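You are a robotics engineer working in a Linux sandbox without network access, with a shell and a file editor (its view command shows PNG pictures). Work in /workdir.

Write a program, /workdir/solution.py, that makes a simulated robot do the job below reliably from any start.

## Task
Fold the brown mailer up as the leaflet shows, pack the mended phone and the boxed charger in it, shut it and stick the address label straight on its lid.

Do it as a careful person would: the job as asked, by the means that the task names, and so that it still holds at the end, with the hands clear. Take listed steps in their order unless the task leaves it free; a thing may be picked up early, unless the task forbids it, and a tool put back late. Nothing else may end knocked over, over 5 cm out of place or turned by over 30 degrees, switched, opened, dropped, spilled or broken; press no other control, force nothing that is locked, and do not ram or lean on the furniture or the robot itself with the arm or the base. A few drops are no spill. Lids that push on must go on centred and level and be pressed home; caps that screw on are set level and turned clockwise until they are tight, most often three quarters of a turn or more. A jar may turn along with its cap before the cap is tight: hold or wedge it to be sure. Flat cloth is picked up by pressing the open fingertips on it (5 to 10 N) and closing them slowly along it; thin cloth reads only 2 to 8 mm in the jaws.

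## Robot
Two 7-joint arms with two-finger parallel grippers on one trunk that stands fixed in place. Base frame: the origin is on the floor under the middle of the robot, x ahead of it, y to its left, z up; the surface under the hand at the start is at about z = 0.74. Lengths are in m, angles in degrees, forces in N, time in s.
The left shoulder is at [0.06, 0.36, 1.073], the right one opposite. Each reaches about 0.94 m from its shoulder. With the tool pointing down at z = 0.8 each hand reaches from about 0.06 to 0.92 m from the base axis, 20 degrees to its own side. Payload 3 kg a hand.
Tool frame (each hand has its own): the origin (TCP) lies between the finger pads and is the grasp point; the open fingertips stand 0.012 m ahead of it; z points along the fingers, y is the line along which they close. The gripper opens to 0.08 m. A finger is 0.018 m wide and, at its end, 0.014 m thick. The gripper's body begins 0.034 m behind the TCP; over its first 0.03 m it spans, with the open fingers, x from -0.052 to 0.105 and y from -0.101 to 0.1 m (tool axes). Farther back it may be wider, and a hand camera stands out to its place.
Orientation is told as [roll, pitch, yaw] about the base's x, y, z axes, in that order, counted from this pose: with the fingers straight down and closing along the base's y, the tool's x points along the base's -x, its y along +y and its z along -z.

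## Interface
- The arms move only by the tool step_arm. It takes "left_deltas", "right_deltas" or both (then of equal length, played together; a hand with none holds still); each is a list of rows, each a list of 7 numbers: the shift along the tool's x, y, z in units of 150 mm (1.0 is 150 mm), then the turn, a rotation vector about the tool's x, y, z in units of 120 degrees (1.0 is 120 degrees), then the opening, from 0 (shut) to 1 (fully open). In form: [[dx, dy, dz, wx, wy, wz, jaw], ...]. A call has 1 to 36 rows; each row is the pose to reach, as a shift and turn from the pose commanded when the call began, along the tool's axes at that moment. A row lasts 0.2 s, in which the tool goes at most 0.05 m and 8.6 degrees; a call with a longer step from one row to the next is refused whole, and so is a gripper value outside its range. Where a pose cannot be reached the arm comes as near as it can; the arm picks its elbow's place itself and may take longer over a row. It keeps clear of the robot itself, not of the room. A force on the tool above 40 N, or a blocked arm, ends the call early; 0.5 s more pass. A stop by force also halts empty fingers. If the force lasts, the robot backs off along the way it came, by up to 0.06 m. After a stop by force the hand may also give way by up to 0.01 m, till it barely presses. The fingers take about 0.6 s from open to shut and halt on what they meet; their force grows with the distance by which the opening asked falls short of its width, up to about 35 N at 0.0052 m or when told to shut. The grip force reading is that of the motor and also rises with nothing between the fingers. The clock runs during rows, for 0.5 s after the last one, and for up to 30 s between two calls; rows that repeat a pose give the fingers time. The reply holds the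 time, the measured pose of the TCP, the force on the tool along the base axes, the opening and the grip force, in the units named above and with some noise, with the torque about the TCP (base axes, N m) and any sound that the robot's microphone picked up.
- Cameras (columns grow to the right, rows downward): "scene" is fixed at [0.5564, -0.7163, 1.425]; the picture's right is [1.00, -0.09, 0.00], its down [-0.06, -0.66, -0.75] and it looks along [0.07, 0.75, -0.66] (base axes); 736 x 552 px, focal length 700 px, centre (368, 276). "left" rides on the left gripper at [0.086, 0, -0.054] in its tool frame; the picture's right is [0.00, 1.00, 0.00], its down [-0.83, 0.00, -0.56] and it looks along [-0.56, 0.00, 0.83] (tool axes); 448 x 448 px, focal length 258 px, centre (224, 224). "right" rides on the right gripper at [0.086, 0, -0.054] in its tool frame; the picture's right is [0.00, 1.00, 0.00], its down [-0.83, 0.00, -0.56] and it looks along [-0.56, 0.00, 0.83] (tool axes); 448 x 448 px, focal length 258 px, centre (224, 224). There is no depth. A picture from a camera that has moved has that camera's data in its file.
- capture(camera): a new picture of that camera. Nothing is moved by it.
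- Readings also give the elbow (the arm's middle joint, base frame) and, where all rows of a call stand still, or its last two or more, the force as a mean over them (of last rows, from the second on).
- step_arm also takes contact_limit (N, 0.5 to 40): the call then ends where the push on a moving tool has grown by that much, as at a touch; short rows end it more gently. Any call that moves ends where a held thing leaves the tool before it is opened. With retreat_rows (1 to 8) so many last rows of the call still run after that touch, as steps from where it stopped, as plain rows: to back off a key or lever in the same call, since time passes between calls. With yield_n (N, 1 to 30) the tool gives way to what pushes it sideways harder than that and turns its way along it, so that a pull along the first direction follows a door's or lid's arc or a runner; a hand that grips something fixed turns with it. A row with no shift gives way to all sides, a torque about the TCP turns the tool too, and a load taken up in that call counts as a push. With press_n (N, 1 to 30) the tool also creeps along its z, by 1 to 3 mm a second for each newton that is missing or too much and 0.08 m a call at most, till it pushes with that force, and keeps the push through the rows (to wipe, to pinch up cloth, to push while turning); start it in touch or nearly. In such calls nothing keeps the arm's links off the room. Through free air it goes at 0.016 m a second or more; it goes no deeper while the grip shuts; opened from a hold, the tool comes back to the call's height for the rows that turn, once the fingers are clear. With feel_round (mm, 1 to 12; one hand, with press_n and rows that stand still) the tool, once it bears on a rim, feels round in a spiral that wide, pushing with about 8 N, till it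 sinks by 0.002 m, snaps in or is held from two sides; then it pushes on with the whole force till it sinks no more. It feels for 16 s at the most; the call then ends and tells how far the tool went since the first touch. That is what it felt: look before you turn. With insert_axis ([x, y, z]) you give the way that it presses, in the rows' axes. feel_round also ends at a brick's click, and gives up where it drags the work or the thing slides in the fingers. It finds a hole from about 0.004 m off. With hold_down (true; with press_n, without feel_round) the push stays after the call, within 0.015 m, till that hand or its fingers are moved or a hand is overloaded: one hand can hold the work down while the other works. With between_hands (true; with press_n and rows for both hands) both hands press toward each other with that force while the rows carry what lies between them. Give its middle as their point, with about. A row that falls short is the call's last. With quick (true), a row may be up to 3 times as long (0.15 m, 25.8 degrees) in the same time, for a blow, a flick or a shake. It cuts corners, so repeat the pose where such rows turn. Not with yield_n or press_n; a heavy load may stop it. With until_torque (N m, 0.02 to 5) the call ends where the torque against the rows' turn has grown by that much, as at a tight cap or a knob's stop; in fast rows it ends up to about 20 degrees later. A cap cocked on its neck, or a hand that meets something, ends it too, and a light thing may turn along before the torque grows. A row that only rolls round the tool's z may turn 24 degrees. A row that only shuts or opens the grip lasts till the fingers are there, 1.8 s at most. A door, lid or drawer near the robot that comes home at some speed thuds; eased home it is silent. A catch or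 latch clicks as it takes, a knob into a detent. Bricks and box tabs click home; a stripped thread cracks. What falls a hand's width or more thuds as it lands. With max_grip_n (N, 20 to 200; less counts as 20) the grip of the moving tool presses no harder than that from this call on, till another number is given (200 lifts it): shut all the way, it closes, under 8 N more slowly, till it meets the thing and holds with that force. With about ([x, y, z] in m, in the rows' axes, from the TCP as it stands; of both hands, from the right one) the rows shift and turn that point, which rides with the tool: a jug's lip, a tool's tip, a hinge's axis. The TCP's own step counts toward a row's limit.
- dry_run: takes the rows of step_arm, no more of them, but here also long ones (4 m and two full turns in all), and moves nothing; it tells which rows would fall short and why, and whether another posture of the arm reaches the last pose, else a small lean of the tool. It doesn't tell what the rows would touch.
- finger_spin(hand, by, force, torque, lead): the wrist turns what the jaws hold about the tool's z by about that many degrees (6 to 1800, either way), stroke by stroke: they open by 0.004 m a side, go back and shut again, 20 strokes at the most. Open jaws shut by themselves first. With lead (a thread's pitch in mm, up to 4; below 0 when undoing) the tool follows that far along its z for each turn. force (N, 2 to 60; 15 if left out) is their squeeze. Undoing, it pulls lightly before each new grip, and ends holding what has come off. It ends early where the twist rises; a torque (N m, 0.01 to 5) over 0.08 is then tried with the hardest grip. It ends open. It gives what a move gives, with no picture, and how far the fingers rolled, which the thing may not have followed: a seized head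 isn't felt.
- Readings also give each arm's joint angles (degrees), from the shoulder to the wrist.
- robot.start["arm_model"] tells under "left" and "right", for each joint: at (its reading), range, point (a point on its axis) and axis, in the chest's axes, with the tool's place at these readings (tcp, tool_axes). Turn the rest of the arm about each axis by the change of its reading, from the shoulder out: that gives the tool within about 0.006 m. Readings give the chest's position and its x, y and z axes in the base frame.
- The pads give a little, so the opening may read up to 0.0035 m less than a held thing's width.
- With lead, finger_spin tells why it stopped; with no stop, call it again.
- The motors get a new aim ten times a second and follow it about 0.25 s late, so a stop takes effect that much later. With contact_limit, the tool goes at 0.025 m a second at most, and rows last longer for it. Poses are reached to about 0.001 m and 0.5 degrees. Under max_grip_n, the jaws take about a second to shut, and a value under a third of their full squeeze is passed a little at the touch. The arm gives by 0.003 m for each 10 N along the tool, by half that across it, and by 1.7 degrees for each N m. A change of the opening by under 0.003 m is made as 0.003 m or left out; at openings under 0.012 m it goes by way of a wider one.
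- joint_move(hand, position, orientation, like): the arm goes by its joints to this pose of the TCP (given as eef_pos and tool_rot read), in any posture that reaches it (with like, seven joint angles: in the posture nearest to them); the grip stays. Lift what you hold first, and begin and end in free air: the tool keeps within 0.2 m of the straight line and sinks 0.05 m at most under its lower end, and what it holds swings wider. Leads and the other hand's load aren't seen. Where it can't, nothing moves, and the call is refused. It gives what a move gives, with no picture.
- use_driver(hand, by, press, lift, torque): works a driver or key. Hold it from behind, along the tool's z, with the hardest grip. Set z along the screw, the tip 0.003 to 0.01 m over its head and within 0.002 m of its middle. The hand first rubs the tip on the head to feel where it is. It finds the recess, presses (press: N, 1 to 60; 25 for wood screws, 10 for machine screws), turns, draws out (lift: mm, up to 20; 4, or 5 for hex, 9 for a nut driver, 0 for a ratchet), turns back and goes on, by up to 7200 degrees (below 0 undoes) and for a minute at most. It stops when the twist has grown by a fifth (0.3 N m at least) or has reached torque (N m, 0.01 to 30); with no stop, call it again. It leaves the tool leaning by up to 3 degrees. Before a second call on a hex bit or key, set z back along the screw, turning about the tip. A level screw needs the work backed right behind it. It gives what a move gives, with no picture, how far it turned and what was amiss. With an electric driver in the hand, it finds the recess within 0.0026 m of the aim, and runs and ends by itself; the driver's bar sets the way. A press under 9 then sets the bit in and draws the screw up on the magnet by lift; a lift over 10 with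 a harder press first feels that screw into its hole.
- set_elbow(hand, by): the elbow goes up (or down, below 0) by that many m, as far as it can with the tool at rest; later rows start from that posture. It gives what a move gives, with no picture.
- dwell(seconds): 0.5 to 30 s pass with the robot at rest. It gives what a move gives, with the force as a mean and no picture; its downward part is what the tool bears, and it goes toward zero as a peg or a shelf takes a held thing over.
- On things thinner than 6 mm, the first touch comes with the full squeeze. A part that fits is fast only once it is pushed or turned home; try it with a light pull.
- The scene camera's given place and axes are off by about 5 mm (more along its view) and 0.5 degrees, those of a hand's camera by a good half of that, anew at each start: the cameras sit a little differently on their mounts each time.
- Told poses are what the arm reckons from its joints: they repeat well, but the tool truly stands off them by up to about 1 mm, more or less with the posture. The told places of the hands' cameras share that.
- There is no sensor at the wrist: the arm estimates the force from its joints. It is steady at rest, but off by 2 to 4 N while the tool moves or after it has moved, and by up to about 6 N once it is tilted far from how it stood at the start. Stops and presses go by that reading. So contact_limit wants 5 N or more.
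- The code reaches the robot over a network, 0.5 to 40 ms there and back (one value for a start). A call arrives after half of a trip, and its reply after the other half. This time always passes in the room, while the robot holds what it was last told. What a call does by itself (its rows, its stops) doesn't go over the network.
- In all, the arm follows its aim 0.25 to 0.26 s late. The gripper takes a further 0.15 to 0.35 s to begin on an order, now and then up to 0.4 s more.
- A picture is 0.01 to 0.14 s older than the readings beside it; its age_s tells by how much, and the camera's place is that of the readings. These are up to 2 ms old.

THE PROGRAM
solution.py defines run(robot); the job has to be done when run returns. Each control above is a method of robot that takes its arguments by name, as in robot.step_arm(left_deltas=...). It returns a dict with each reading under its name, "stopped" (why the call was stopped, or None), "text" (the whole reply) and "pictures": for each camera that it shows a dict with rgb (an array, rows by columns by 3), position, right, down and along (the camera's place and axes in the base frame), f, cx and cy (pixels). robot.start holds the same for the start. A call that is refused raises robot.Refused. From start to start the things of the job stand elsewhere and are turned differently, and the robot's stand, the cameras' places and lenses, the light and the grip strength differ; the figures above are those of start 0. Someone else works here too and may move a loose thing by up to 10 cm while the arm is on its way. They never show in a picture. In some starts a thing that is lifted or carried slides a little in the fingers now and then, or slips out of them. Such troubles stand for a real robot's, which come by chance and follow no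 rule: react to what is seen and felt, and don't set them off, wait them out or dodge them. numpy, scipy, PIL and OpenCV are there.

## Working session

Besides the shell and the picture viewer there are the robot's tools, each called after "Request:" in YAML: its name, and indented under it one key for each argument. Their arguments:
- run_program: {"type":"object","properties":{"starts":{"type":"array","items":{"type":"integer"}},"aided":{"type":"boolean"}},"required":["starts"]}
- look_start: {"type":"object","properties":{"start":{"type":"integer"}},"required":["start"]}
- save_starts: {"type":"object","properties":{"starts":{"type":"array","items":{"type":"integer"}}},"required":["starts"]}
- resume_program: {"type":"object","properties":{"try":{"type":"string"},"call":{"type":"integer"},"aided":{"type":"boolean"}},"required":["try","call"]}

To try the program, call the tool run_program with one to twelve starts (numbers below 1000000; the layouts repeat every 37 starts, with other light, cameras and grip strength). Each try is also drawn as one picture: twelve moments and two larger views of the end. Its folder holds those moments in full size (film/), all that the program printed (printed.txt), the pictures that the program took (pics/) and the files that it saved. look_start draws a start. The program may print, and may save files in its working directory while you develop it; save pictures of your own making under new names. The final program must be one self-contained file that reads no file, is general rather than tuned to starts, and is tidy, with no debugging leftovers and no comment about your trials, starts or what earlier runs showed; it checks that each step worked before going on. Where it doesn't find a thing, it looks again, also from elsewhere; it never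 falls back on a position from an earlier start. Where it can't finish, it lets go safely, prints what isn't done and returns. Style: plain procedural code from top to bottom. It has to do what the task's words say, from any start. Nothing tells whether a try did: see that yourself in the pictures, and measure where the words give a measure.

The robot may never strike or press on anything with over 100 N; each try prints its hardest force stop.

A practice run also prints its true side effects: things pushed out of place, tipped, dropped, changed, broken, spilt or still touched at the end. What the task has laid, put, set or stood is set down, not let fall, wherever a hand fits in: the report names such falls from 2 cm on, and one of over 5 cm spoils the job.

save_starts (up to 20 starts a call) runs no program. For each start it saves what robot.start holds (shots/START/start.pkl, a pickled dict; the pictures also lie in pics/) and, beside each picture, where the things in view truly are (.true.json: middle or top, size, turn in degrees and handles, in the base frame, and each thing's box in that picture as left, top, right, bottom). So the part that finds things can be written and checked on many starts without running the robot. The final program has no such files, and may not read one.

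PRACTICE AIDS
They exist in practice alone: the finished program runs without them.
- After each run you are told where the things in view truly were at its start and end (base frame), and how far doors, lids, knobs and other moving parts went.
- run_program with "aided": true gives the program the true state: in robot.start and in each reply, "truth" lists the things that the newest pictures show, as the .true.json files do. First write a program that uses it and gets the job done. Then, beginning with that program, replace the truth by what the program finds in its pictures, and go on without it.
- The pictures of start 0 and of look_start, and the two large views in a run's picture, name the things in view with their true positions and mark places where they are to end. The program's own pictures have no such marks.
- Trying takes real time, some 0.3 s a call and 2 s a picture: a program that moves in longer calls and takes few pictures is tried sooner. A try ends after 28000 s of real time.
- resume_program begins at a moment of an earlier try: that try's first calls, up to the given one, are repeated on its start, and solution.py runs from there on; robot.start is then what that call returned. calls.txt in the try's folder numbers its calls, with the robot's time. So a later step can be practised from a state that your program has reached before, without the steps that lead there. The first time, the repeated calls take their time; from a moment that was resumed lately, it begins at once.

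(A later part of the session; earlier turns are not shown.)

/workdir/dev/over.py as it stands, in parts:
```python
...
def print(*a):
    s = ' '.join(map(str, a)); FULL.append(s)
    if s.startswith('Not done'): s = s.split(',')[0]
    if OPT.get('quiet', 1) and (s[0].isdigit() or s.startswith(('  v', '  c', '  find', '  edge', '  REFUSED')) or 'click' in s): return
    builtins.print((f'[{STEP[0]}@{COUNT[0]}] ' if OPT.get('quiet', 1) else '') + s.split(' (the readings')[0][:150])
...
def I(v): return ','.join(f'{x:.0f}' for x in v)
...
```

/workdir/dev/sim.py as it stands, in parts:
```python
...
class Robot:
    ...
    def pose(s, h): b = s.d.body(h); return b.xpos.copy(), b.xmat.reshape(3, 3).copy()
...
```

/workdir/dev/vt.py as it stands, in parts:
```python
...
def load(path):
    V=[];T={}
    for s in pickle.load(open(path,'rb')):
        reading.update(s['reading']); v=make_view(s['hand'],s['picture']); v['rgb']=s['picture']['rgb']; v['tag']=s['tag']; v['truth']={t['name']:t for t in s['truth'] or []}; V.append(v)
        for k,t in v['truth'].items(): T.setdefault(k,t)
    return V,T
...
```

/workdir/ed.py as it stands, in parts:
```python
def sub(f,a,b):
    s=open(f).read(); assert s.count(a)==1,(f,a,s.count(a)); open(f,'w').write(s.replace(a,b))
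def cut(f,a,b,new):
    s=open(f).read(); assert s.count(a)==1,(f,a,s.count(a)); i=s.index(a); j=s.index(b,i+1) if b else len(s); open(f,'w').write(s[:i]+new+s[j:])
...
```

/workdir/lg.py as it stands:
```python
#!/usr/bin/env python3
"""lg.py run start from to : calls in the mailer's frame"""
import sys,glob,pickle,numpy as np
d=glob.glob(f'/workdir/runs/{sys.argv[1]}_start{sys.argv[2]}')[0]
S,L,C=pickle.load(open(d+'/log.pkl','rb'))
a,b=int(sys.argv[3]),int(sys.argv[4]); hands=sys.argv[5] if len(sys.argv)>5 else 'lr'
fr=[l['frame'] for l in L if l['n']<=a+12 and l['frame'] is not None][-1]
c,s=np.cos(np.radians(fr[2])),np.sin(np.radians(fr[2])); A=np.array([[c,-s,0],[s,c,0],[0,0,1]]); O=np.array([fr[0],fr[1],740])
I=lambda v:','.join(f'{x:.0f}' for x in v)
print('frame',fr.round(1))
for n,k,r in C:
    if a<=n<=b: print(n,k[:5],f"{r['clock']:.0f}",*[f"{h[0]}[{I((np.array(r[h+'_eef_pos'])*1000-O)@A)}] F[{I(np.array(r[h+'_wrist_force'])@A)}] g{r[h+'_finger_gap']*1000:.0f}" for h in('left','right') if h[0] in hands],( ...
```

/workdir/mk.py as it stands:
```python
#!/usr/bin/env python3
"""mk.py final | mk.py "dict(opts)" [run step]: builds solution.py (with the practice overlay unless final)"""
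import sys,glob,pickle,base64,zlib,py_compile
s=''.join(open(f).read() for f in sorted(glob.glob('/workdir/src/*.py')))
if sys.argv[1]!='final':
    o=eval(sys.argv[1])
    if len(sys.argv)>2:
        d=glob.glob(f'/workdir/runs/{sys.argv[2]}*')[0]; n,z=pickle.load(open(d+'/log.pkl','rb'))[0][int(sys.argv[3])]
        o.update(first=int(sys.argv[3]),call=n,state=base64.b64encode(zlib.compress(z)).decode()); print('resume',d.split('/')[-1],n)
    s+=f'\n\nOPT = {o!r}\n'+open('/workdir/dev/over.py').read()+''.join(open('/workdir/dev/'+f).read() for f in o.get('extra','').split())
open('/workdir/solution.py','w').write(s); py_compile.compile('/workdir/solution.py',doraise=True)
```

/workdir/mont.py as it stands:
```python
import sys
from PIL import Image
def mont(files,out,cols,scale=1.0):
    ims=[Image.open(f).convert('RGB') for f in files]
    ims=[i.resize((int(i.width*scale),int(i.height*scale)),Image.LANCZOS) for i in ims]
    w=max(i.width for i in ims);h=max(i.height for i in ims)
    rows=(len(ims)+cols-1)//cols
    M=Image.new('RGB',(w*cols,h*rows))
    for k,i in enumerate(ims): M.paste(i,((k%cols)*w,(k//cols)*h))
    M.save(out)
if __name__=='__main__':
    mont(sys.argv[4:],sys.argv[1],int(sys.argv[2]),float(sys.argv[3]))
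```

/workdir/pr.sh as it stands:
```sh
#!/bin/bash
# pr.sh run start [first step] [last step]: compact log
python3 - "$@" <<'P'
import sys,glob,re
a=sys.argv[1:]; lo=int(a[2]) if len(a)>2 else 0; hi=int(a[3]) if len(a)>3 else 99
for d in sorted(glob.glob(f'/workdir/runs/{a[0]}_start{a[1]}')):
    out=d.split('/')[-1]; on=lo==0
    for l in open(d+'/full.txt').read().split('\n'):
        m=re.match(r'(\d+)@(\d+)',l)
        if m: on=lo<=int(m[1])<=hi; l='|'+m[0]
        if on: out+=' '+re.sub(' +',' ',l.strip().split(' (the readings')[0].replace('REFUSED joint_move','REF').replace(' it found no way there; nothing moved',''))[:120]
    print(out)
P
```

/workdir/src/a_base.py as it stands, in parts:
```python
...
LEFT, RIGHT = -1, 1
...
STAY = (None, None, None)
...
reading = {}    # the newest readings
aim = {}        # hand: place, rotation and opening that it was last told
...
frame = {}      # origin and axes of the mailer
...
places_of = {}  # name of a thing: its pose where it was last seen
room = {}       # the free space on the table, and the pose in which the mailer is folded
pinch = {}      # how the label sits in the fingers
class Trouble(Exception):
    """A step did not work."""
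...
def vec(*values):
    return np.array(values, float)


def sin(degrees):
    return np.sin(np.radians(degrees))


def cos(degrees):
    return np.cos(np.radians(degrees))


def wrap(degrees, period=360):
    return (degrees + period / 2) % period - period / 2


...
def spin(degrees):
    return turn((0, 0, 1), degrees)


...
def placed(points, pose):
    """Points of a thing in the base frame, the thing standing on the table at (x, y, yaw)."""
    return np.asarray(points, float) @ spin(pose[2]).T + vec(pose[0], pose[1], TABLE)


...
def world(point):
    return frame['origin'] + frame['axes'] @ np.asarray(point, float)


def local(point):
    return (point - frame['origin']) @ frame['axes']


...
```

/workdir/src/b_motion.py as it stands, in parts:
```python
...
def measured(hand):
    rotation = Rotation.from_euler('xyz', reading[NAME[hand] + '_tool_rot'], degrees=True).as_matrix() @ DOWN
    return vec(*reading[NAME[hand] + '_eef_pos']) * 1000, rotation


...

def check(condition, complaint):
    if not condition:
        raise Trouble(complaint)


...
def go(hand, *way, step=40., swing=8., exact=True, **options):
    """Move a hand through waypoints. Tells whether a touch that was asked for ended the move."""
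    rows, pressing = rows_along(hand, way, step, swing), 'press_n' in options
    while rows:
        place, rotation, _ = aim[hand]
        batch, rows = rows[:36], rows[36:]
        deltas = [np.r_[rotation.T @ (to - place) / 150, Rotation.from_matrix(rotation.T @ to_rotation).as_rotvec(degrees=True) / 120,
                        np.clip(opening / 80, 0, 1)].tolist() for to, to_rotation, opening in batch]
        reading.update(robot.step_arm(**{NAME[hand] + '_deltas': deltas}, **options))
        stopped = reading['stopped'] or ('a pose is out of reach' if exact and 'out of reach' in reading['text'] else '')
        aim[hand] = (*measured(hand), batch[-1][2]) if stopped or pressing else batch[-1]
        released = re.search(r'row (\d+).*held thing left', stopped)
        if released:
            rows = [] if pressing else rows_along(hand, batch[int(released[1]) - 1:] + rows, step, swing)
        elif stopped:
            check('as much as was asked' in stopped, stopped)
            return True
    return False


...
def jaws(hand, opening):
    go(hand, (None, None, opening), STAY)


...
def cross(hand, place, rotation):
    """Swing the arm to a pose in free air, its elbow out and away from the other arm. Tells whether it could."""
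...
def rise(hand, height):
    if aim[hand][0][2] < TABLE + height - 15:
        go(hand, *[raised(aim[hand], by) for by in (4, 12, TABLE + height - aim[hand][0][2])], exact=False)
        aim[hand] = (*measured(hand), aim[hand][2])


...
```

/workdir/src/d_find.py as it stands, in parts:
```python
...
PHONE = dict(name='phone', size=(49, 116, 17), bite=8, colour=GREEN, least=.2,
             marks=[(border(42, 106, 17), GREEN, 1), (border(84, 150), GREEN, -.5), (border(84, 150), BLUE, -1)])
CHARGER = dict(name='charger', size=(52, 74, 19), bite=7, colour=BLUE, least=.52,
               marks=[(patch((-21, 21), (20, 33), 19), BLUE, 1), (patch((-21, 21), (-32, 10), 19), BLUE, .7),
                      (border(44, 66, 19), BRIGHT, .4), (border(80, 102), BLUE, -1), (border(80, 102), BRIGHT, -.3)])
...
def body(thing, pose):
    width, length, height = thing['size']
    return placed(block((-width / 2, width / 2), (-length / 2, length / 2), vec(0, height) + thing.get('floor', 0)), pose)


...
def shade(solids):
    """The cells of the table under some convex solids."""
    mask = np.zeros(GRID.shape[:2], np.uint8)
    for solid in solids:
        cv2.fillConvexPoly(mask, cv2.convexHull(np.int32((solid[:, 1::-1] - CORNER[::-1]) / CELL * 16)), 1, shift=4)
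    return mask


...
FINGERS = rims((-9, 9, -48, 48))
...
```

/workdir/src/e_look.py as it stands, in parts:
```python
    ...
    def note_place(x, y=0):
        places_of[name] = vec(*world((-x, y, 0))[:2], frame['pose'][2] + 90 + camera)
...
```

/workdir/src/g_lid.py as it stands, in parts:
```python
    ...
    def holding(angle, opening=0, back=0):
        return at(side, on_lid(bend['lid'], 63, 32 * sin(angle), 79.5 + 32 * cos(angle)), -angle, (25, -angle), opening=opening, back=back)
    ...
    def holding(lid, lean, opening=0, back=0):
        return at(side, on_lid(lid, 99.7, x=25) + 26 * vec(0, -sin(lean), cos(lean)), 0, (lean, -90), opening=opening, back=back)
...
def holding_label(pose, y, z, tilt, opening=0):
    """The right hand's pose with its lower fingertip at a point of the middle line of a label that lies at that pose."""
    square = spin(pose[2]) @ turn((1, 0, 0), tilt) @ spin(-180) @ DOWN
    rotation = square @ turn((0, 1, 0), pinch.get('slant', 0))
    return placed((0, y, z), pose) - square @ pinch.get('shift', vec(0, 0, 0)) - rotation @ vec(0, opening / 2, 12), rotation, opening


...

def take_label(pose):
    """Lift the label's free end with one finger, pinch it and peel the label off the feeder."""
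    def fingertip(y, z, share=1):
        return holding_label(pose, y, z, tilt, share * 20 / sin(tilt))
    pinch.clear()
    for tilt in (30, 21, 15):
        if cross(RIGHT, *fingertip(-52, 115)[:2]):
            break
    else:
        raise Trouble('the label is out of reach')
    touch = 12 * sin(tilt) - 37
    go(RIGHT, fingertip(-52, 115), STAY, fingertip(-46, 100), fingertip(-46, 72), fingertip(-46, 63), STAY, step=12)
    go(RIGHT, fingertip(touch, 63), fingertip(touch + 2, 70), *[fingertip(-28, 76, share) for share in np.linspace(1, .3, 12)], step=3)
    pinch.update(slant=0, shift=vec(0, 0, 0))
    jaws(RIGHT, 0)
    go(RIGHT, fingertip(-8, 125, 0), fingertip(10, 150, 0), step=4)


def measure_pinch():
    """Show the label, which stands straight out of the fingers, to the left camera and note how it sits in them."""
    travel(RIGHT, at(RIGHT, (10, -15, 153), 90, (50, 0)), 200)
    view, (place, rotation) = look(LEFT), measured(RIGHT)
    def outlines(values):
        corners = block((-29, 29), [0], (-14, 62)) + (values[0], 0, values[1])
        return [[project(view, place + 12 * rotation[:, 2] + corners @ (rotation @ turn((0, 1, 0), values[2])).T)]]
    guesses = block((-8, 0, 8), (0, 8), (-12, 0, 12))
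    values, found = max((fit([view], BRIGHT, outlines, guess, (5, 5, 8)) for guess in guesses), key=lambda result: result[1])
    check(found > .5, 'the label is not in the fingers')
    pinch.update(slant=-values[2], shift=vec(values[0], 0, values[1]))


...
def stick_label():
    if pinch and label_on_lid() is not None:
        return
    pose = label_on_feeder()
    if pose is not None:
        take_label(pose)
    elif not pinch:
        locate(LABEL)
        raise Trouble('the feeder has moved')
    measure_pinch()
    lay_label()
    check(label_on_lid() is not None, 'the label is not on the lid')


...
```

```bash
cd /workdir && cat src/e_look.py; ./pr.sh 068 14 0 1 | cut -c1-1500
```

```text
# ---------------------------------------------------------------- looking

def point_camera(hand, eye, target, bearing, height=160):
    """Bring a hand's camera to the eye, with the target above the open fingers; bearing: of the camera from the hand."""
    along = (target - eye) / np.linalg.norm(target - eye)
    right = np.cross(along, vec(cos(bearing), sin(bearing), 0))
    right /= np.linalg.norm(right)
    rotation = np.column_stack([np.cross(right, along), right, along]) @ turn((0, 1, 0), 20)
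    travel(hand, (eye - rotation @ vec(86, 0, -54), rotation, aim[hand][2] if pinch else 80), height)


def overlook(hand, ahead=0, out=0):
    point_camera(hand, vec(590 + ahead, -(385 + out) * hand, 1190), vec(590 + ahead, -(305 + out) * hand, TABLE), -90 * hand, 240)


def overview(*shift):
    for hand in innermost_first():
        overlook(hand, *shift)
    return [look(hand) for hand in NAME]


def locate(*things):
    """Search the whole table for things, and give the views that were taken."""
    views = overview(-50, 110)
    for shift in ((0, 0), (110, -50), (60, 60)):
        views += overview(*shift)
        found = {thing['name']: find(views, thing, *BENCH) for thing in things}
        places_of.update({name: pose for name, pose in found.items() if pose is not None})
        things = [thing for thing in things if found[thing['name']] is None]
        if not things:
            return views
    raise Trouble(f'the {things[0]["name"]} is nowhere to be seen')


def watch(hand, height=160, eye=(-90, 215, 340), target=(-15, 95, 20), bearing=-122):
    """Turn a hand's camera on the mailer from the hand's own side."""
    middle, side = world((0, 30, 0)), vec(1, -hand, 1)
    point_camera(hand, middle + side * eye, middle + side * target, hand * bearing, height)


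def inspect(height=160):
    """Take both hands off the mailer and measure it."""
    for hand in NAME:
        rise(hand, height)
    for hand in innermost_first():
        watch(hand, height)
    if not measure_mailer([look(hand) for hand in NAME]):
        check(measure_mailer(overview()), 'the mailer is not seen')
        for hand in NAME:
            watch(hand)
        measure_mailer([look(hand) for hand in NAME])


def verify(expected, within=15, height=160):
    """Check that panels have come to rest at about these angles."""
    bend.update(expected)
    unsure.update(expected)
    inspect(height)
    for panel, angle in expected.items():
        check(abs(bend[panel] - angle) < within, f'{panel} rests at {bend[panel]:.0f} degrees')


def confirm(hand):
    """Check with a watching hand that the mailer still lies where it did."""
    before = frame['pose']
    check(measure_mailer([look(hand)]), 'the mailer is not seen')
    moved = abs(frame['pose'] - before)
    check(np.all(moved < (8, 8, 5)), 'the mailer has moved')
    if moved.max() < 3:
        set_frame((before + frame['pose']) / 2)


def survey():
    """Find all things, calibrate the cameras on the flat mailer, and choose where to fold it."""
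    mount.update({hand: np.zeros(6) for hand in NAME})
    views = overview()
    set_frame(search_mailer(views, (600, 0), (260, 360), np.arange(0, 360, 10)))
    set_frame(fit_mailer(views, frame['pose'], {})[1])
    for hand in NAME:
        watch(hand, eye=(-110, 130, 320), target=(0, 90, 0), bearing=-175)
        views.append(look(hand))
        watch(hand)
        views.append(look(hand))
    check(calibrate(views), 'the flat mailer is not seen')
    wide = locate(PHONE, CHARGER, LABEL)
    map_table(views[2:] + wide, find(wide, MAT, *BENCH))
    room['goal'] = plan_work_pose()


# ---------------------------------------------------------------- the phone and the charger

def upright_grip(pose):
    return spin(grip_bearing(pose[2]) - 180) @ DOWN


def reaching_lean(pose):
    """The turn of the left hand, mostly about the line of its jaws, that brings a far thing within reach."""
    x, y, _ = (vec(*pose[:2], 0) - (60, 360, 0)) @ upright_grip(pose)
    distance = np.hypot(x, y)
    return turn(vec(-y, 10 * x, 0) * distance / (10 * x * x + y * y), max(distance - 775, 0) / 3.6)


def holding_thing(thing, pose, rotation, lift=0, opening=0):
    """The left hand's pose with its fingertips a little way down the sides of a thing."""
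    return placed((0, 0, thing['size'][2] - thing['bite'] + lift), pose) - 12 * rotation[:, 2], rotation, opening


def check_hold(thing):
    check(abs(gap(LEFT) - thing['size'][0]) < 4, f'the {thing["name"]} is not in the fingers')


def take(thing):
    """Look at a thing from close by, and lift it across its width with the left hand. Tells how that hand leans."""
    name, opening = thing['name'], thing['size'][0] + 15
    for _ in range(4):
        expected = places_of[name]
        lean = reaching_lean(expected)
        travel(LEFT, holding_thing(thing, expected, upright_grip(expected) @ lean, 70, 80), 200)
        pose = find([look(LEFT)], thing, expected, (40, 40))
        if pose is None:
            locate(thing)
            continue
        places_of[name] = pose
        swing = wrap(pose[2] - expected[2], 180)
        if np.linalg.norm(pose[:2] - expected[:2]) < 12 and abs(swing) < 10:
            break
    else:
        raise Trouble(f'the {name} is not where it seemed to be')
    grip = holding_thing(thing, pose, spin(swing) @ aim[LEFT][1], 0, opening)
    go(LEFT, raised(grip, 45), raised(grip, 22), STAY, STAY, step=20)
    check(not go(LEFT, grip, step=4, contact_limit=10), f'a finger met something beside the {name}')
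    jaws(LEFT, 0)
    check_hold(thing)
    go(LEFT, raised(aim[LEFT], 30), step=15)
    check_hold(thing)
    places_of[name] = vec(*pose[:2], expected[2])
    return lean


def lower(thing, drop):
    """Lower the held thing by about that much till it rests. Tells how much sooner it did."""
    check_hold(thing)
    floor = aim[LEFT][0][2] - drop
    if not go(LEFT, raised(aim[LEFT], 14 - drop), step=4, contact_limit=10):
        touch_down(LEFT, 22, 5)
    check_hold(thing)
    return aim[LEFT][0][2] - floor


def release(opening):
    jaws(LEFT, opening)
    go(LEFT, raised(aim[LEFT], 100), step=15)


def park(thing, lean):
    """Set the held thing down out of the mailer's way."""
    to = plan_parking(thing)
    place, rotation, _ = holding_thing(thing, to, upright_grip(to) @ lean, 30)
    middle = (aim[LEFT][0] + place) / 2
    go(LEFT, (middle, None, 0), (middle, rotation, 0), (place, rotation, 0), STAY, step=20)
    places_of[thing['name']] = to
    lower(thing, 30)
    release(thing['size'][0] + 12)


def clear_the_way(margin=-3):
    """Park the things that lie within a margin of the room that the mailer needs."""
    things = [thing for thing in (PHONE, CHARGER) if in_the_way(thing, margin)]
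    if things:
        overlook(RIGHT)
        for thing in things:
            park(thing, take(thing))
        locate(PHONE, CHARGER)
        inspect()


def lies_in_box(thing, camera, floor):
    travel(LEFT, at(LEFT, (0, 0, 190), camera, opening=80), 200)
    pose = find([look(LEFT)], {**thing, 'floor': floor, 'least': thing['least'] * .7}, frame['pose'], (32, 32))
    return pose is not None and np.all(abs(local(body(thing, pose))[:, :2]) < (82, 51))


def pack(thing, camera, floor, opening):
    """Carry a thing low over the table to the box and set it down on what lies that high in it."""
    name = thing['name']
    def holding(x, y, z):
        return at(LEFT, (x, y, z + thing['size'][2] - thing['bite']), camera)
    def note_place(x, y=0):
        places_of[name] = vec(*world((-x, y, 0))[:2], frame['pose'][2] + 90 + camera)
    overlook(RIGHT)
    if np.linalg.norm(places_of[name][:2] - frame['pose'][:2]) > 60 or not lies_in_box(thing, camera, floor):
        lean = take(thing)
        if lean[2, 2] < cos(2):
            park(thing, lean)
            take(thing)
        clear = -8 - 37 * cos(camera)
        beside = holding(215, clear, 30)
        past_lid = world(np.minimum(local(aim[LEFT][0]), (-215, 230, 99)))
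        go(LEFT, (past_lid, None, 0), (beside[0], None, 0), beside, step=25)
        note_place(215, clear)
        check_hold(thing)
        confirm(RIGHT)
        note_place(0)
        way = [holding(185, clear, 74), holding(0, clear, 74), holding(0, 0, 74)]
        go(LEFT, *way, STAY, step=25)
        if lower(thing, 74 - floor) > 25:
            go(LEFT, *way[::-1], beside, step=25)
            note_place(215, clear)
            raise Trouble(f'the {name} does not go into the box')
        release(opening)
        check(lies_in_box(thing, camera, floor), f'the {name} does not lie in the box')
    inspect(240)
068_start14 |0@0 find ph 0.31 find ch 0.61 find la 0.94 find ma 0.15 edge 402.0 goal [540. -20. -90.] err [-0.6 0.2 -0.5] |1@20 find ph 0.46 find ch 0.72 STOP@39 l tcp[-225,215,27] F[-1,0,2] q[-18,58,43,94,-51,49,-16] STOP@39 r tcp[223,73,382] F[2,1,0] q[-78,38,103,112,-45,86,-53] Could not make room: stopped in row 6 (left hand): the force on the tool passed its limit at 40 N find ch 0.73 STOP@57 l tcp[-225,215,27] F[-0,-2,3] q[-18,58,43,94,-51,49,-16] STOP@57 r tcp[223,74,382] F[0,-1,-0] q[-78,38,103,112,-45,86,-53] Could not make room: stopped in row 6 (left hand): the force on the tool passed its limit at 40 N find ch 0.73 Could not make room: a finger met something beside the charger find ch 0.73 find ph 0.31 ERR[-0.4 0.3 3.6] find ch 0.65
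```

```bash
cd /workdir && cat src/d_find.py
```

```text
# ---------------------------------------------------------------- finding things

PHONE = dict(name='phone', size=(49, 116, 17), bite=8, colour=GREEN, least=.2,
             marks=[(border(42, 106, 17), GREEN, 1), (border(84, 150), GREEN, -.5), (border(84, 150), BLUE, -1)])
CHARGER = dict(name='charger', size=(52, 74, 19), bite=7, colour=BLUE, least=.52,
               marks=[(patch((-21, 21), (20, 33), 19), BLUE, 1), (patch((-21, 21), (-32, 10), 19), BLUE, .7),
                      (border(44, 66, 19), BRIGHT, .4), (border(80, 102), BLUE, -1), (border(80, 102), BRIGHT, -.3)])
LABEL = dict(name='label', size=(58, 76, 0), colour=BRIGHT, least=.72,
             marks=[(border(52, 70), BRIGHT, 1), (patch((-50, 50), (46, 96), 0, 20), DARK, .5),
                    (block((-50, -36, 36, 50), (2, 15, 30), [0]), DARK, .5)], floor=75)
STUCK_LABEL = dict(name='label', size=(58, 76, 0), colour=BRIGHT, least=.3, floor=62,
                   marks=[(border(52, 70), BRIGHT, 1), (border(68, 86), BROWN, 1), (border(52, 70), BROWN, -1)])
MAT = dict(name='mat', least=.1, marks=[(border(158, 278, 12, 25), BLUE, 1), (border(194, 314, 0, 25), BLUE, -1)])
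BENCH = (600, 0), (290, 540)


def body(thing, pose):
    width, length, height = thing['size']
    return placed(block((-width / 2, width / 2), (-length / 2, length / 2), vec(0, height) + thing.get('floor', 0)), pose)


def find(views, thing, around, span):
    """Pose of a thing that lies within a span of a place, or None."""
    marks = [(points + (0, 0, thing.get('floor', 0)), colour, weight) for points, colour, weight in thing['marks']]
    pose, score = search(views, marks, around, span, 8, np.arange(0, 360, 15))
    if score < thing['least']:
        return None
    if 'size' not in thing:
        return pose
    return fit(views, thing['colour'], lambda values: [[project(view, body(thing, values))] for view in views],
               pose, (4, 4, 4), (4, 3, 3))[0]


def search_mailer(views, around, span, yaws):
    rng = np.random.default_rng(0)
    corners = [solid[rng.integers(len(solid), size=(int(np.ptp(solid, axis=0).sum() / 14), 3))] for solid in mailer_solids(bend)]
    points = np.concatenate(corners).mean(1)
    return search(views, [(points, BROWN, 1)], around, span, 16, yaws)[0]


def calibrate(views):
    """Find the flat mailer and, from the several views of it, how the cameras sit on their mounts."""
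    def outlines(values):
        solids = [placed(solid, values) for solid in mailer_solids(bend)]
        return [[project(view, solid, values[3:9] if view['hand'] == LEFT else values[9:]) for solid in solids] for view in views]
    values, found = fit(views, BROWN, outlines, np.r_[frame['pose'], np.zeros(12)], [30, 30, 10] + [3, 3, 3, .35, .35, .35] * 2)
    if found > .7:
        set_frame(values[:3])
        mount.update({LEFT: values[3:9], RIGHT: values[9:]})
    return found > .7


def fit_mailer(views, pose, angles):
    """The share of the mailer's rim that the views show, its pose and the angles of its panels."""
    loose = [panel for panel in angles if panel not in locked]
    def outlines(values):
        solids = [placed(solid, values) for solid in mailer_solids({**angles, **dict(zip(loose, values[3:]))})]
        return [[project(view, solid) for solid in solids] for view in views]
    values, found = fit(views, BROWN, outlines, [*pose, *map(angles.get, loose)], [10, 10, 5] + [5] * len(loose))
    return found, values[:3], {**angles, **dict(zip(loose, values[3:]))}


def search_bend(views, pose, angles, panel):
    def solids(angle):
        return [placed(solid, pose) for solid in mailer_solids({**angles, panel: angle})]
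    lowest = -110 if panel == 'lid' else -45 if panel[0] == 'front ear' else 0
    return best_cover(views, BROWN, solids, np.arange(lowest, 131, 5), angles.get(panel, 0))


def measure_mailer(views):
    """Bring the mailer's frame and angles up to date. Tells whether the views showed it well."""
    def starting_from(pose, angles):
        if unsure:
            pose = fit_mailer(views, pose, angles)[1]
            for panel in filter(unsure.__contains__, PANELS):
                angles = {**angles, panel: search_bend(views, pose, angles, panel)}
        return fit_mailer(views, pose, angles)
    pose = frame['pose']
    results = [starting_from(pose, bend)]
    if results[0][0] < .7:
        results.append(starting_from(search_mailer(views, pose, (128, 128), pose[2] + np.arange(-50, 51, 10)), bend))
        if 'back wall' in bend and 'back wall' not in locked:
            results += [starting_from(pose, {**bend, 'base': tipped, 'back wall': tipped}) for tipped in (20, 30, 40, 50)]
    found, pose, angles = max(results, key=lambda result: result[0])
    if found > .55:
        set_frame(pose)
        bend.update(angles)
        unsure.clear()
    return found > .55


# ---------------------------------------------------------------- room on the table

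CELL, CORNER = 4, vec(200, -640)
GRID = np.dstack(np.meshgrid(CORNER[0] + CELL * np.arange(210), CORNER[1] + CELL * np.arange(320), [TABLE], indexing='ij'))


def shade(solids):
    """The cells of the table under some convex solids."""
    mask = np.zeros(GRID.shape[:2], np.uint8)
    for solid in solids:
        cv2.fillConvexPoly(mask, cv2.convexHull(np.int32((solid[:, 1::-1] - CORNER[::-1]) / CELL * 16)), 1, shift=4)
    return mask


def distance_from(mask):
    """For each cell, how far it lies outside of the masked ones."""
    return CELL * (cv2.distanceTransform(1 - mask, cv2.DIST_L2, 5) - cv2.distanceTransform(mask, cv2.DIST_L2, 5))


def crowding(distances, points, places, yaw, margin):
    """For each place of a thing, how badly its points intrude on the margin round obstacles."""
    spots = np.asarray(places, float)[:, None, :2] + placed(points, (0, 0, yaw))[:, :2]
    return (np.maximum(margin - sample(distances, (spots - CORNER)[..., ::-1] / CELL, -99), 0) ** 2).sum(1)


def map_table(views, mat):
    """Note the table's front edge, and the cells taken by the mat, the feeder and the stands at the back."""
    feeder = placed(block((-62, 62), (-18, 106), (0, 75)), places_of['label'])
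    low = [] if mat is None else [placed(block((-85, 85), (-145, 145), (0, 14)), mat)]
    known = [feeder, *low, *[body(thing, places_of[thing['name']]) for thing in (PHONE, CHARGER, LABEL)]]
    known += [placed(solid, frame['pose']) for solid in mailer_solids(bend)]
    lines = seen = rim = 0
    for view in views:
        pixels = project(view, GRID)
        unclear = view['hidden'] | cv2.dilate(cover(view, [project(view, solid) for solid in known]), np.ones((13, 13), np.uint8))
        clear = sample(unclear, pixels, 1) == 0
        sharp = abs(cv2.GaussianBlur(view['logs'], (0, 0), 1) - cv2.GaussianBlur(view['logs'], (0, 0), 2.5)).max(2)
        lines += clear * cv2.dilate(np.uint8(sample(sharp, pixels) > .03), np.ones((3, 3), np.uint8))
        seen += clear
        brown = sample(tint(view, BROWN), pixels)
        rim += (clear * np.clip(2 * brown - np.roll(brown, 3, 0) - np.roll(brown, -3, 0), -.2, .2)).sum(1)
    edge = rim[:100].argmax()
    lines[:edge + 80] = 0
    _, labels, stats, _ = cv2.connectedComponentsWithStats(np.uint8(lines > seen / 2))
    stands = np.uint8((labels > 0) & (stats[:, 2:4].max(1) > 10)[labels])
    room.update(edge=GRID[edge, 0, 0] - 6, tall=np.maximum.accumulate(stands) | shade([feeder]), low=shade(low))


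def rims(*rectangles):
    """Points on the rims of rectangles (left, right, front, back)."""
    return np.concatenate([border(x1 - x0, y1 - y0, 0, 20) + ((x0 + x1) / 2, (y0 + y1) / 2, 0) for x0, x1, y0, y1 in rectangles])


# what the flat mailer and the hands sweep while it is folded: near the table, and below the feeder's top
LOW_SWEEP = [(-242, 242, -56, 56), (-140, 140, -145, -56), (-172, 172, 56, 107), (-128, 128, 107, 190), (-75, 75, 190, 252)]
HIGH_SWEEP = [(-264, 264, -160, 120), (264, 344, -20, 20), (-344, -264, -75, -35), (-215, 215, 120, 205)]
PIVOT = vec(0, 45, 0)


def plan_work_pose():
    """Where the mailer, with its front to the robot, has room to be folded and is within easy reach."""
    floor, tall = distance_from(room['low'] | room['tall']), distance_from(room['tall'])
    places, options = block(np.arange(490, 700, 5), np.arange(-160, 161, 5)), []
    for yaw in range(-106, -73, 4):
        support = places[:, 0] + placed([(30, -138, 0)], (0, 0, yaw))[0, 0] - room['edge']
        costs = (crowding(floor, rims(*LOW_SWEEP), places, yaw, 20) + crowding(tall, rims(*HIGH_SWEEP), places, yaw, 20)
                 + 30 * np.minimum(support, 0) ** 2 + (yaw + 90) ** 2 + (places[:, 0] - 490) / 2 + (places[:, 1] + 20) ** 2 / 100)
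        options.append((costs.min(), *places[costs.argmin()], yaw))
    return vec(*min(options)[1:])


def first_ear_sweep(side, camera):
    """Where the hands come down to fold a back ear: near the table, and below the feeder's top."""
    reach = sorted((73 + 110 * sin(camera), 73 - 55 * sin(camera)))
    return [rims(*rectangles) * (side, 1, 1) for rectangles in (
        [(130, 175, 60, 86), (-245, -120, -48, 48)],
        [(-50, 260, 40, 106), (30, 180, *reach), (-245, -160, -22, 22), (-170, -90, -104, 104)])]


def overreach(hand, places):
    """How far places lie outside of the ring that a hand reaches with ease."""
    return np.maximum(abs(np.hypot(places[..., 0] - 60, places[..., 1] + 360 * hand) - 550) - 200, 0)


def plan_first_ear():
    """The hand, the back ear and the bearing of the hand's camera that suit the mailer as it lies."""
    floor, tall = distance_from(room['low'] | room['tall']), distance_from(room['tall'])
    place, yaw, options = [frame['pose']], frame['pose'][2], []
    for hand, side, camera in itertools.product(NAME, NAME, (-90, 90)):
        low, high = first_ear_sweep(side, camera)
        ear, pinned, wrist = world((side * 150, 73, 0)), world((-side * 128, 0, 0)), world((-side * 177, 0, 0))
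        cost = crowding(floor, low, place, yaw, 8)[0] + crowding(tall, high, place, yaw, 12)[0]
        cost += 30 * sum(min(point[0] - room['edge'] - margin, 0) ** 2 for point, margin in ((ear, 5), (pinned, 33 * abs(sin(yaw - 90)))))
        cost += max(150 - hand * (pinned[1] - ear[1]), 0) ** 2 / 50 + abs(outward(hand, yaw + camera) + 30)
        cost += overreach(hand, ear) ** 2 + overreach(-hand, wrist) ** 2
        options.append((cost + 10 * (hand == LEFT), hand, side, camera))
    return min(options)[1:]


def slide_poses(start, goal):
    """Poses of the mailer on its way: first shifted, then turned about its middle."""
    begin, end, swing = placed(PIVOT, start), placed(PIVOT, goal), wrap(goal[2] - start[2])
    middle = end - vec(min(abs(swing) / 4, 15), 0, 0)
    way = [(begin + share * (middle - begin), start[2]) for share in np.linspace(0, 1, 5)]
    way += [(middle, start[2] + share * swing) for share in np.linspace(0, 1, 2 + int(abs(swing) / 10))[1:]] + [(end, start[2] + swing)]
    return [vec(*(pivot - spin(yaw) @ PIVOT)[:2], yaw) for pivot, yaw in way]


def grip_bearing(yaw):
    """Bearing of the left hand's camera when it holds a thing across its width."""
    return wrap(yaw - 45, 180) + 135


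def needed_cells():
    """The cells that must be clear of loose things for the mailer to be brought to its place and folded."""
    solids = [placed(solid, pose) for pose in slide_poses(frame['pose'], room['goal']) for solid in mailer_solids({})]
    solids += [placed(rims(rectangle), room['goal']) for rectangle in LOW_SWEEP]
    return shade(solids + [placed(block(plan_first_ear()[1] * vec(130, 175), (60, 86), [0]), frame['pose'])])


def from_finished_box():
    return distance_from(shade([placed(block((-110, 110), (-55, 170), [0]), room['goal'])]))


HAND = rims((-52, 104, -20, 20), (-28, 28, -100, 100))
FINGERS = rims((-9, 9, -48, 48))


def in_the_way(thing, margin):
    """Whether a thing lies where the mailer is moved or folded, or too near the finished box to be taken."""
    (width, length, _), pose = thing['size'], places_of[thing['name']]
    return (crowding(distance_from(needed_cells()), border(width, length), [pose], pose[2], margin)
            + crowding(from_finished_box(), HAND, [pose], grip_bearing(pose[2]), margin - 10))[0] > 0


def plan_parking(thing):
    """A pose of the thing that is out of the way and where the left hand can take it again."""
    (width, length, _), pose = thing['size'], places_of[thing['name']]
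    others = [body(other, places_of[other['name']]) for other in (PHONE, CHARGER) if other is not thing]
    taken = np.maximum.accumulate(room['low'], 1) | room['tall'] | shade(others)
    around, beside = distance_from(needed_cells()), distance_from(taken)
    above = np.minimum(distance_from(room['tall']), from_finished_box())
    outline, places, options = border(length, width, 0, 20), block(np.arange(330, 900, 6), np.arange(0, 460, 6)), []
    for bearing in range(50, 225, 10):
        swing = bearing - grip_bearing(pose[2])
        front = places[:, 0] + placed(outline, (0, 0, bearing))[:, 0].min() - room['edge']
        costs = (crowding(around, outline, places, bearing, 14) + 10 * crowding(around, outline, places, bearing, 4)
                 + 20 * crowding(beside, np.r_[outline, FINGERS], places, bearing, 6)
                 + crowding(above, HAND, places, bearing, 2) + 20 * np.minimum(front - 10, 0) ** 2 + overreach(LEFT, places) ** 2
                 + np.linalg.norm(places - pose[:2], axis=1) / 20 + abs(swing) / 20 - np.minimum(places[:, 1], 300) / 8)
        options.append((costs.min(), *places[costs.argmin()], pose[2] + swing))
    return vec(*min(options)[1:])
```

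```bash
cd /workdir && ./lg.py 068 14 30 82 l | cut -c1-100; python3 - <<'P'
import pickle,glob
from PIL import Image
S,L,C=pickle.load(open('/workdir/runs/068_start14/log.pkl','rb'))
for l in L:
    if 30<l['n']<85 and l['cam']=='left':
        print(l['n'],[(t['name'],[round(x*1000) for x in t['centre']],round(t['yaw'])) for t in l['truth'] if t['name'] in('boxed charger','mended phone')])
fs=sorted(glob.glob('/workdir/runs/068_start14/pics/*_left.png')); print([f[-12:] for f in fs[:16]])
P
```

```text
frame [499.4 -92.8 274.5]
30 step_ 63 l[-305,282,36] F[-0,0,1] g49 
31 step_ 68 l[-305,282,22] F[0,1,3] g49 stopped in row 23 (left hand):
32 step_ 69 l[-305,282,22] F[0,1,3] g61 
33 step_ 71 l[-306,281,121] F[0,0,0] g61 
34 step_ 72 l[-305,282,199] F[-0,1,0] g61 
35 joint 75 l[-223,211,200] F[-1,1,0] g61 
36 step_ 77 l[-224,213,94] F[-0,1,1] g80 
38 step_ 79 l[-225,214,45] F[-1,0,2] g67 
39 step_ 81 l[-225,215,27] F[-1,0,2] g67 stopped in row 6 (left hand): 
43 step_ 84 l[-224,215,27] F[0,0,1] g67 
44 step_ 86 l[-224,216,72] F[0,1,-1] g67 
45 step_ 88 l[-224,216,200] F[-1,1,-0] g67 
46 step_ 89 l[-225,216,240] F[-0,1,1] g67 
47 joint 91 l[-142,-1,292] F[0,0,1] g67 
48 step_ 92 l[-142,-1,292] F[-0,0,1] g80 
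49 joint 94 l[-142,-1,292] F[0,1,1] g80 
52 joint 96 l[-142,-1,292] F[-1,1,0] g80 
53 joint 98 l[-223,214,200] F[1,0,1] g80 
54 step_ 100 l[-225,213,94] F[-1,-0,2] g80 
56 step_ 102 l[-225,214,46] F[0,1,1] g67 
57 step_ 104 l[-225,214,27] F[-0,-2,3] g67 stopped in row 6 (left hand): 
61 step_ 107 l[-225,214,28] F[0,-1,0] g67 
62 step_ 110 l[-225,214,72] F[0,0,-0] g67 
63 step_ 112 l[-226,214,200] F[-1,1,1] g67 
64 step_ 113 l[-225,214,240] F[-1,2,-0] g67 
65 joint 115 l[-142,-3,292] F[0,2,2] g67 
66 step_ 116 l[-142,-1,292] F[0,0,1] g80 
67 joint 118 l[-142,-1,292] F[-0,0,0] g80 
70 joint 120 l[-142,-1,292] F[0,1,1] g80 
71 joint 122 l[-223,213,200] F[1,0,0] g80 
72 step_ 124 l[-224,214,94] F[-1,0,2] g80 
74 step_ 126 l[-225,214,46] F[-0,1,1] g67 
75 step_ 128 l[-225,215,27] F[0,0,2] g67 stopped in row 6 (left hand): 
76 step_ 131 l[-225,215,27] F[0,-0,2] g67 
77 step_ 134 l[-225,215,72] F[-1,-1,-1] g67 
78 step_ 135 l[-225,216,200] F[-1,1,0] g67 
79 step_ 136 l[-226,216,240] F[-1,1,0] g67 
80 joint 138 l[-142,-2,292] F[-0,2,0] g67 
81 step_ 139 l[-142,-1,292] F[-0,1,0] g80 
82 joint 141 l[-142,-1,292] F[-0,-0,0] g80 
37 [('mended phone', [760, 231, 748], 140), ('boxed charger', [694, 146, 749], 28)]
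41 [('mended phone', [761, 230, 748], 140), ('boxed charger', [694, 146, 749], 28)]
50 [('mended phone', [761, 230, 748], 140), ('boxed charger', [694, 146, 749], 28)]
55 [('mended phone', [761, 230, 748], 140), ('boxed charger', [694, 146, 749], 28)]
59 [('mended phone', [761, 230, 748], 140), ('boxed charger', [694, 146, 749], 28)]
68 [('mended phone', [761, 230, 748], 140), ('boxed charger', [694, 146, 749], 28)]
73 [('mended phone', [761, 230, 748], 140), ('boxed charger', [694, 146, 749], 28)]
83 [('mended phone', [763, 229, 748], 140), ('boxed charger', [694, 146, 749], 28)]
['000_left.png', '004_left.png', '007_left.png', '010_left.png', '019_left.png', '023_left.png', '029_left.png', '046_left.png', '051_left.png', '062_left.png', '068_left.png', '073_left.png', '084_left.png', '089_left.png', '102_left.png', '107_left.png']
```

```bash
cd /workdir && python3 mont.py view/a.png 3 1 runs/068_start14/pics/023_left.png runs/068_start14/pics/046_left.png runs/068_start14/pics/051_left.png
```

```text
(no output)
```

View /workdir/view/a.png

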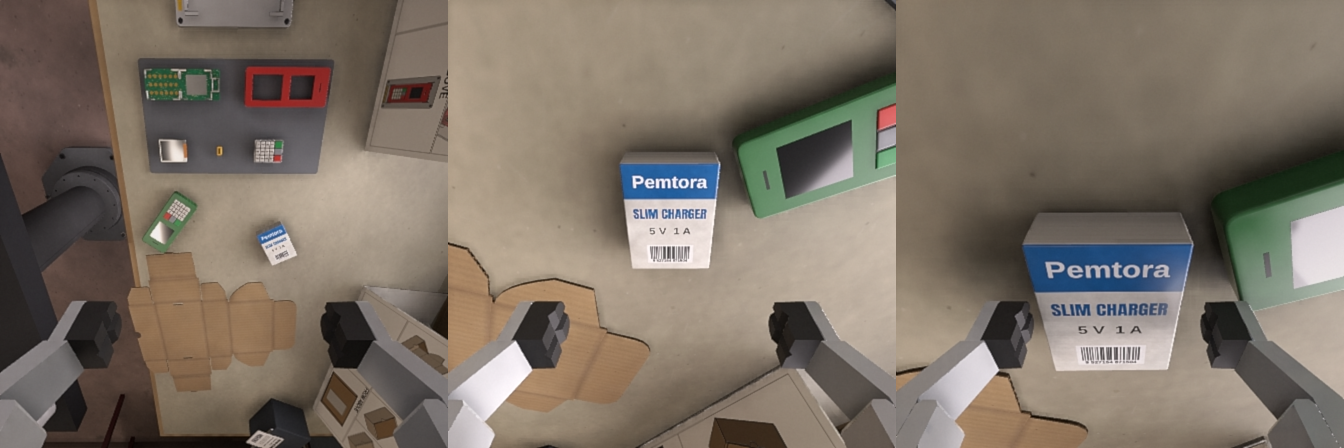

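```bash
cd /workdir && python3 - <<'P'
import pickle,glob,numpy as np
S,L,C=pickle.load(open('/workdir/runs/068_start23/log.pkl','rb'))
last={}
for l in L:
    for t in l['truth'] or []:
        if 'centre' not in t or 'mailer' in t['name'] or 'label' in t['name']: continue
        p=np.r_[np.array(t['centre'])*1000,t.get('yaw',0)]
        if t['name'] not in last or abs(p-last[t['name']]).max()>3: print(l['n'],l['step'],t['name'],p.round(0))
        last[t['name']]=p
P
./pr.sh 068 23 0 3 | cut -c1-600; ./pr.sh 068 23 19 20 | cut -c1-600
```

```text
3 0 mended phone [540. 131. 748.  52.]
3 0 boxed charger [395. 214. 749. 148.]
3 0 keypad [565. 320. 756. -90.]
3 0 earpiece [485. 320. 754. -90.]
3 0 front shell [585. 412. 750. -90.]
3 0 parts rest [510. 365. 746. -90.]
3 0 display module [410. 320. 754.  90.]
15 0 main board [430. 415. 754. -90.]
15 0 leaflet [824. 530. 873. -90.]
34 1 mended phone [612. 124. 748.  54.]
64 1 mended phone [690. 263. 748.   0.]
78 1 boxed charger [378. 216. 749. 160.]
569 19 boxed charger [494. 227. 780. -91.]
578 19 boxed charger [500.  12. 752. -91.]
601 20 mended phone [563. 240. 751.   1.]
606 20 keypad [ 564.  335.  755. -113.]
610 20 rear shell [440. 645. 758. -90.]
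624 20 mended phone [463. 227. 777.  -1.]
633 20 mended phone [506.  12. 770.  -1.]
680 23 leaflet [ 872. -195.  873.  -89.]
068_start23 |0@0 find ph 0.34 ERR[-2.7 -1. 0.8] find ch 0.55 find la 0.94 find ma 0.15 edge 306.0 goal [490. 10. -90.] err [-0.6 1. -0.1] |1@20 find ph 0.32 Could not make room: a finger met something beside the phone NOT FOUND phone [612. 124. 54.] 0.08 find ph 0.34 find ph 0.33 find ch 0.60 find ph 0.35 find ch 0.55 |2@87 v lbea=88 |3@112
068_start23 |19@559 find ch 0.59 ERR[-2.4 -5.8 0. ] c ERR[-1.4 0.7 -1.2] lwto=80(90) liwa=99(90) find ch 0.86 v li=-61 lwto=80(90) liwa=99(90) |20@583 find ph 0.45 Could not pack the phone: the phone is not in the fingers v lwto=80(90) liwa=99(90) NOT FOUND phone [563. 240. 1.] 0.04 find ph 0.31 find ph 0.43 c ERR[-1. 0.2 -1.8] lwto=80(90) liwa=99(90) find ph 0.48 v lwto=80(90) liwa=99(90)
```

```bash
cd /workdir && python3 - <<'P'
from ed import *
sub(D,"""    others = [body(other, places_of[other['name']]) for other in (PHONE, CHARGER) if other is not thing]
    taken = np.maximum.accumulate(room['low'], 1) | room['tall'] | shade(others)
""","""    other = PHONE if thing is CHARGER else CHARGER
    neighbour = places_of[other['name']]
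    taken = np.maximum.accumulate(room['low'], 1) | room['tall'] | shade([body(other, neighbour), placed(FINGERS * 1.1, neighbour + (0, 0, 90))])
""")
sub(D,"least=.3, floor=62","least=.55, floor=62")
sub(E,"go(LEFT, grip, step=4, contact_limit=10)","go(LEFT, grip, step=2, contact_limit=10)")
sub(E,"""        clear = -8 - 37 * cos(camera)
        beside = holding(215, clear, 30)
        past_lid = world(np.minimum(local(aim[LEFT][0]), (-215, 230, 99)))
""","""        lane, clear = 175 + 40 * abs(frame['axes'][:, 0] @ aim[LEFT][1][:, 1]), -8 - 37 * cos(camera)
        beside = holding(lane, clear, 30)
        past_lid = world(np.minimum(local(aim[LEFT][0]), (-lane, 230, 99)))
""")
sub(E,"""        note_place(215, clear)
        check_hold""","""        note_place(lane, clear)
        check_hold""")
sub(E,"            note_place(215, clear)","            note_place(lane, clear)")
sub(E,"holding(185, clear, 74)","holding(lane, clear, 74)")
sub(B,"""        stopped = reading['stopped'] or ('a pose is out of reach' if exact and 'out of reach' in reading['text'] else '')
        aim[hand] = (*measured(hand), batch[-1][2]) if stopped or pressing else batch[-1]
""","""        stopped = reading['stopped'] or ('a pose is out of reach' if exact and fell_short() else '')
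        aim[hand] = (*measured(hand), batch[-1][2]) if stopped or pressing or fell_short() else batch[-1]
""")
sub(B,"""def check(condition""","""def fell_short():
    return 'out of reach' in reading['text']


def check(condition""")
sub(B,""", exact=False)
        aim[hand] = (*measured(hand), aim[hand][2])
""",""", exact=False)
""")
cut(G,"def take_label(pose):","def measure_pinch():",'''def take_label(pose):
    """Lift the label's free end with one finger, pinch it and peel the label off the feeder.

    The hand leans as far as the arm allows, which is less the nearer the feeder stands.
    """
    def fingertip(y, z, opening=0):
        return holding_label(pose, y, z, tilt, opening)
    pinch.clear()
    distance = np.linalg.norm(pose[:2] - (60, -360))
    clear = 10 + max(480 - distance, 0), 160
    for tilt in (np.interp(distance, (380, 440, 580), (30, 40, 47)), 30, 21):
        under = min(22, 13 * cos(tilt) / sin(tilt))
        wide = min(80, (under + 8) / sin(tilt))
        if cross(RIGHT, *fingertip(*clear, wide)[:2]):
            go(RIGHT, *[fingertip(y, z, wide) for y, z in ((-46, 115), (-46, 75 - under))], STAY, step=14, exact=False)
            if not fell_short():
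                break
            go(RIGHT, fingertip(-46, 115, wide), fingertip(*clear, wide), exact=False)
    else:
        raise Trouble('the label is out of reach')
    pushed_back = (pose - places_of['label']) @ spin(pose[2])[:, 1]
    y = -28 - np.clip(pushed_back - 7, 0, 8)
    go(RIGHT, fingertip(y, 75 - under, wide), fingertip(y, 76, wide), *[fingertip(-28, 76, opening) for opening in np.linspace(wide, 12, 12)], step=3)
    pinch.update(slant=0, shift=vec(0, 0, 0))
    jaws(RIGHT, 0)
    go(RIGHT, fingertip(-8, 125), fingertip(10, 150), step=4)
    go(RIGHT, fingertip(*clear), step=15, exact=False)


''')
sub(G,"""    if pose is not None:
        take_label(pose)""","""    if pose is not None:
        if not pinch:
            places_of['label'] = pose
        take_label(pose)""")
P
sed -n '/^def take_label/,/^def measure/p' src/g_lid.py | head -5; cat ed.py; ./pr.sh 068 15 22 22; ./lg.py 068 15 600 614 | cut -c1-110
```

```text
def take_label(pose):
    """Lift the label's free end with one finger, pinch it and peel the label off the feeder.

    The hand leans as far as the arm allows, which is less the nearer the feeder stands.
    """
def sub(f,a,b):
    s=open(f).read(); assert s.count(a)==1,(f,a,s.count(a)); open(f,'w').write(s.replace(a,b))
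def cut(f,a,b,new):
    s=open(f).read(); assert s.count(a)==1,(f,a,s.count(a)); i=s.index(a); j=s.index(b,i+1) if b else len(s); open(f,'w').write(s[:i]+new+s[j:])
A,B,C,D,E,F,G,H=['/workdir/src/'+n+'.py' for n in 'a_base b_motion c_vision d_find e_look f_fold g_lid h_run'.split()]; O='/workdir/dev/over.py'
068_start15 |22@602 c ERR[0.8 1.9 0. ] tu=70(61) STOP@612 l tcp[-100,0,68] F[-0,-1,3] q[-69,79,66,135,-63,35,-54] STOP@612 r tcp[40,-29,94] F[-3,1,1] q[-14,47,64,127,-98,58,29] Could not shut the lid: stopped in row 8 (left hand): the force on the tool passed its limit at 40 N v li=14 tu=74(60) c ERR[-1.5 2.6 0.8] tu=74(60) v ERR[-1.7 -0.2 1.2] li=89 tu=91 rwto=83 riwa=96
frame [499.3  66.  264.2]
600 step_ 1106 l[-134,-27,292] F[-2,0,0] g80 r[144,1,292] F[-1,0,0] g80 
603 joint 1108 l[-100,1,160] F[-0,-1,2] g80 r[144,1,292] F[-1,1,0] g80 
604 step_ 1110 l[-100,-0,76] F[0,0,2] g60 r[144,1,292] F[-1,2,1] g80 
605 step_ 1114 l[-100,-0,70] F[-0,-2,3] g60 r[144,1,292] F[-1,2,1] g80 stopped in row 13 (left hand):
606 step_ 1115 l[-100,-0,69] F[-0,-4,18] g60 r[144,1,292] F[-1,2,1] g80 
608 joint 1117 l[-100,0,69] F[-3,-3,18] g60 r[38,26,240] F[0,1,1] g80 
609 step_ 1119 l[-100,0,69] F[-3,-3,18] g60 r[39,25,155] F[-1,2,2] g80 
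610 step_ 1123 l[-100,0,69] F[-3,-2,17] g60 r[38,-41,115] F[-1,1,1] g80 
611 step_ 1127 l[-101,0,67] F[-3,2,18] g60 r[39,-22,110] F[-2,-2,1] g34 
612 step_ 1129 l[-101,1,68] F[-0,-1,3] g60 r[39,-29,94] F[-3,1,1] g33 stopped in row 8 (left hand): 
```

```bash
cd /workdir && python3 - <<'P'
from ed import *
sub(O,"""A += f" lab[{I(local(vec(*L['centre']) * 1000))}]{wrap(L['yaw'] - frame['pose'][2]):.0f}/{L['tilt']:.0f}\"""","""A += f" lab[{I((vec(*L['centre']) * 1000 - placed((0, 0, 75), places_of['label'])) @ spin(places_of['label'][2]))}]/{L['tilt']:.0f}\"""")
P
./mk.py "dict(strict=6,hush=1,trace='take_label',cams=('right',))"
```

```text
(no output)
```

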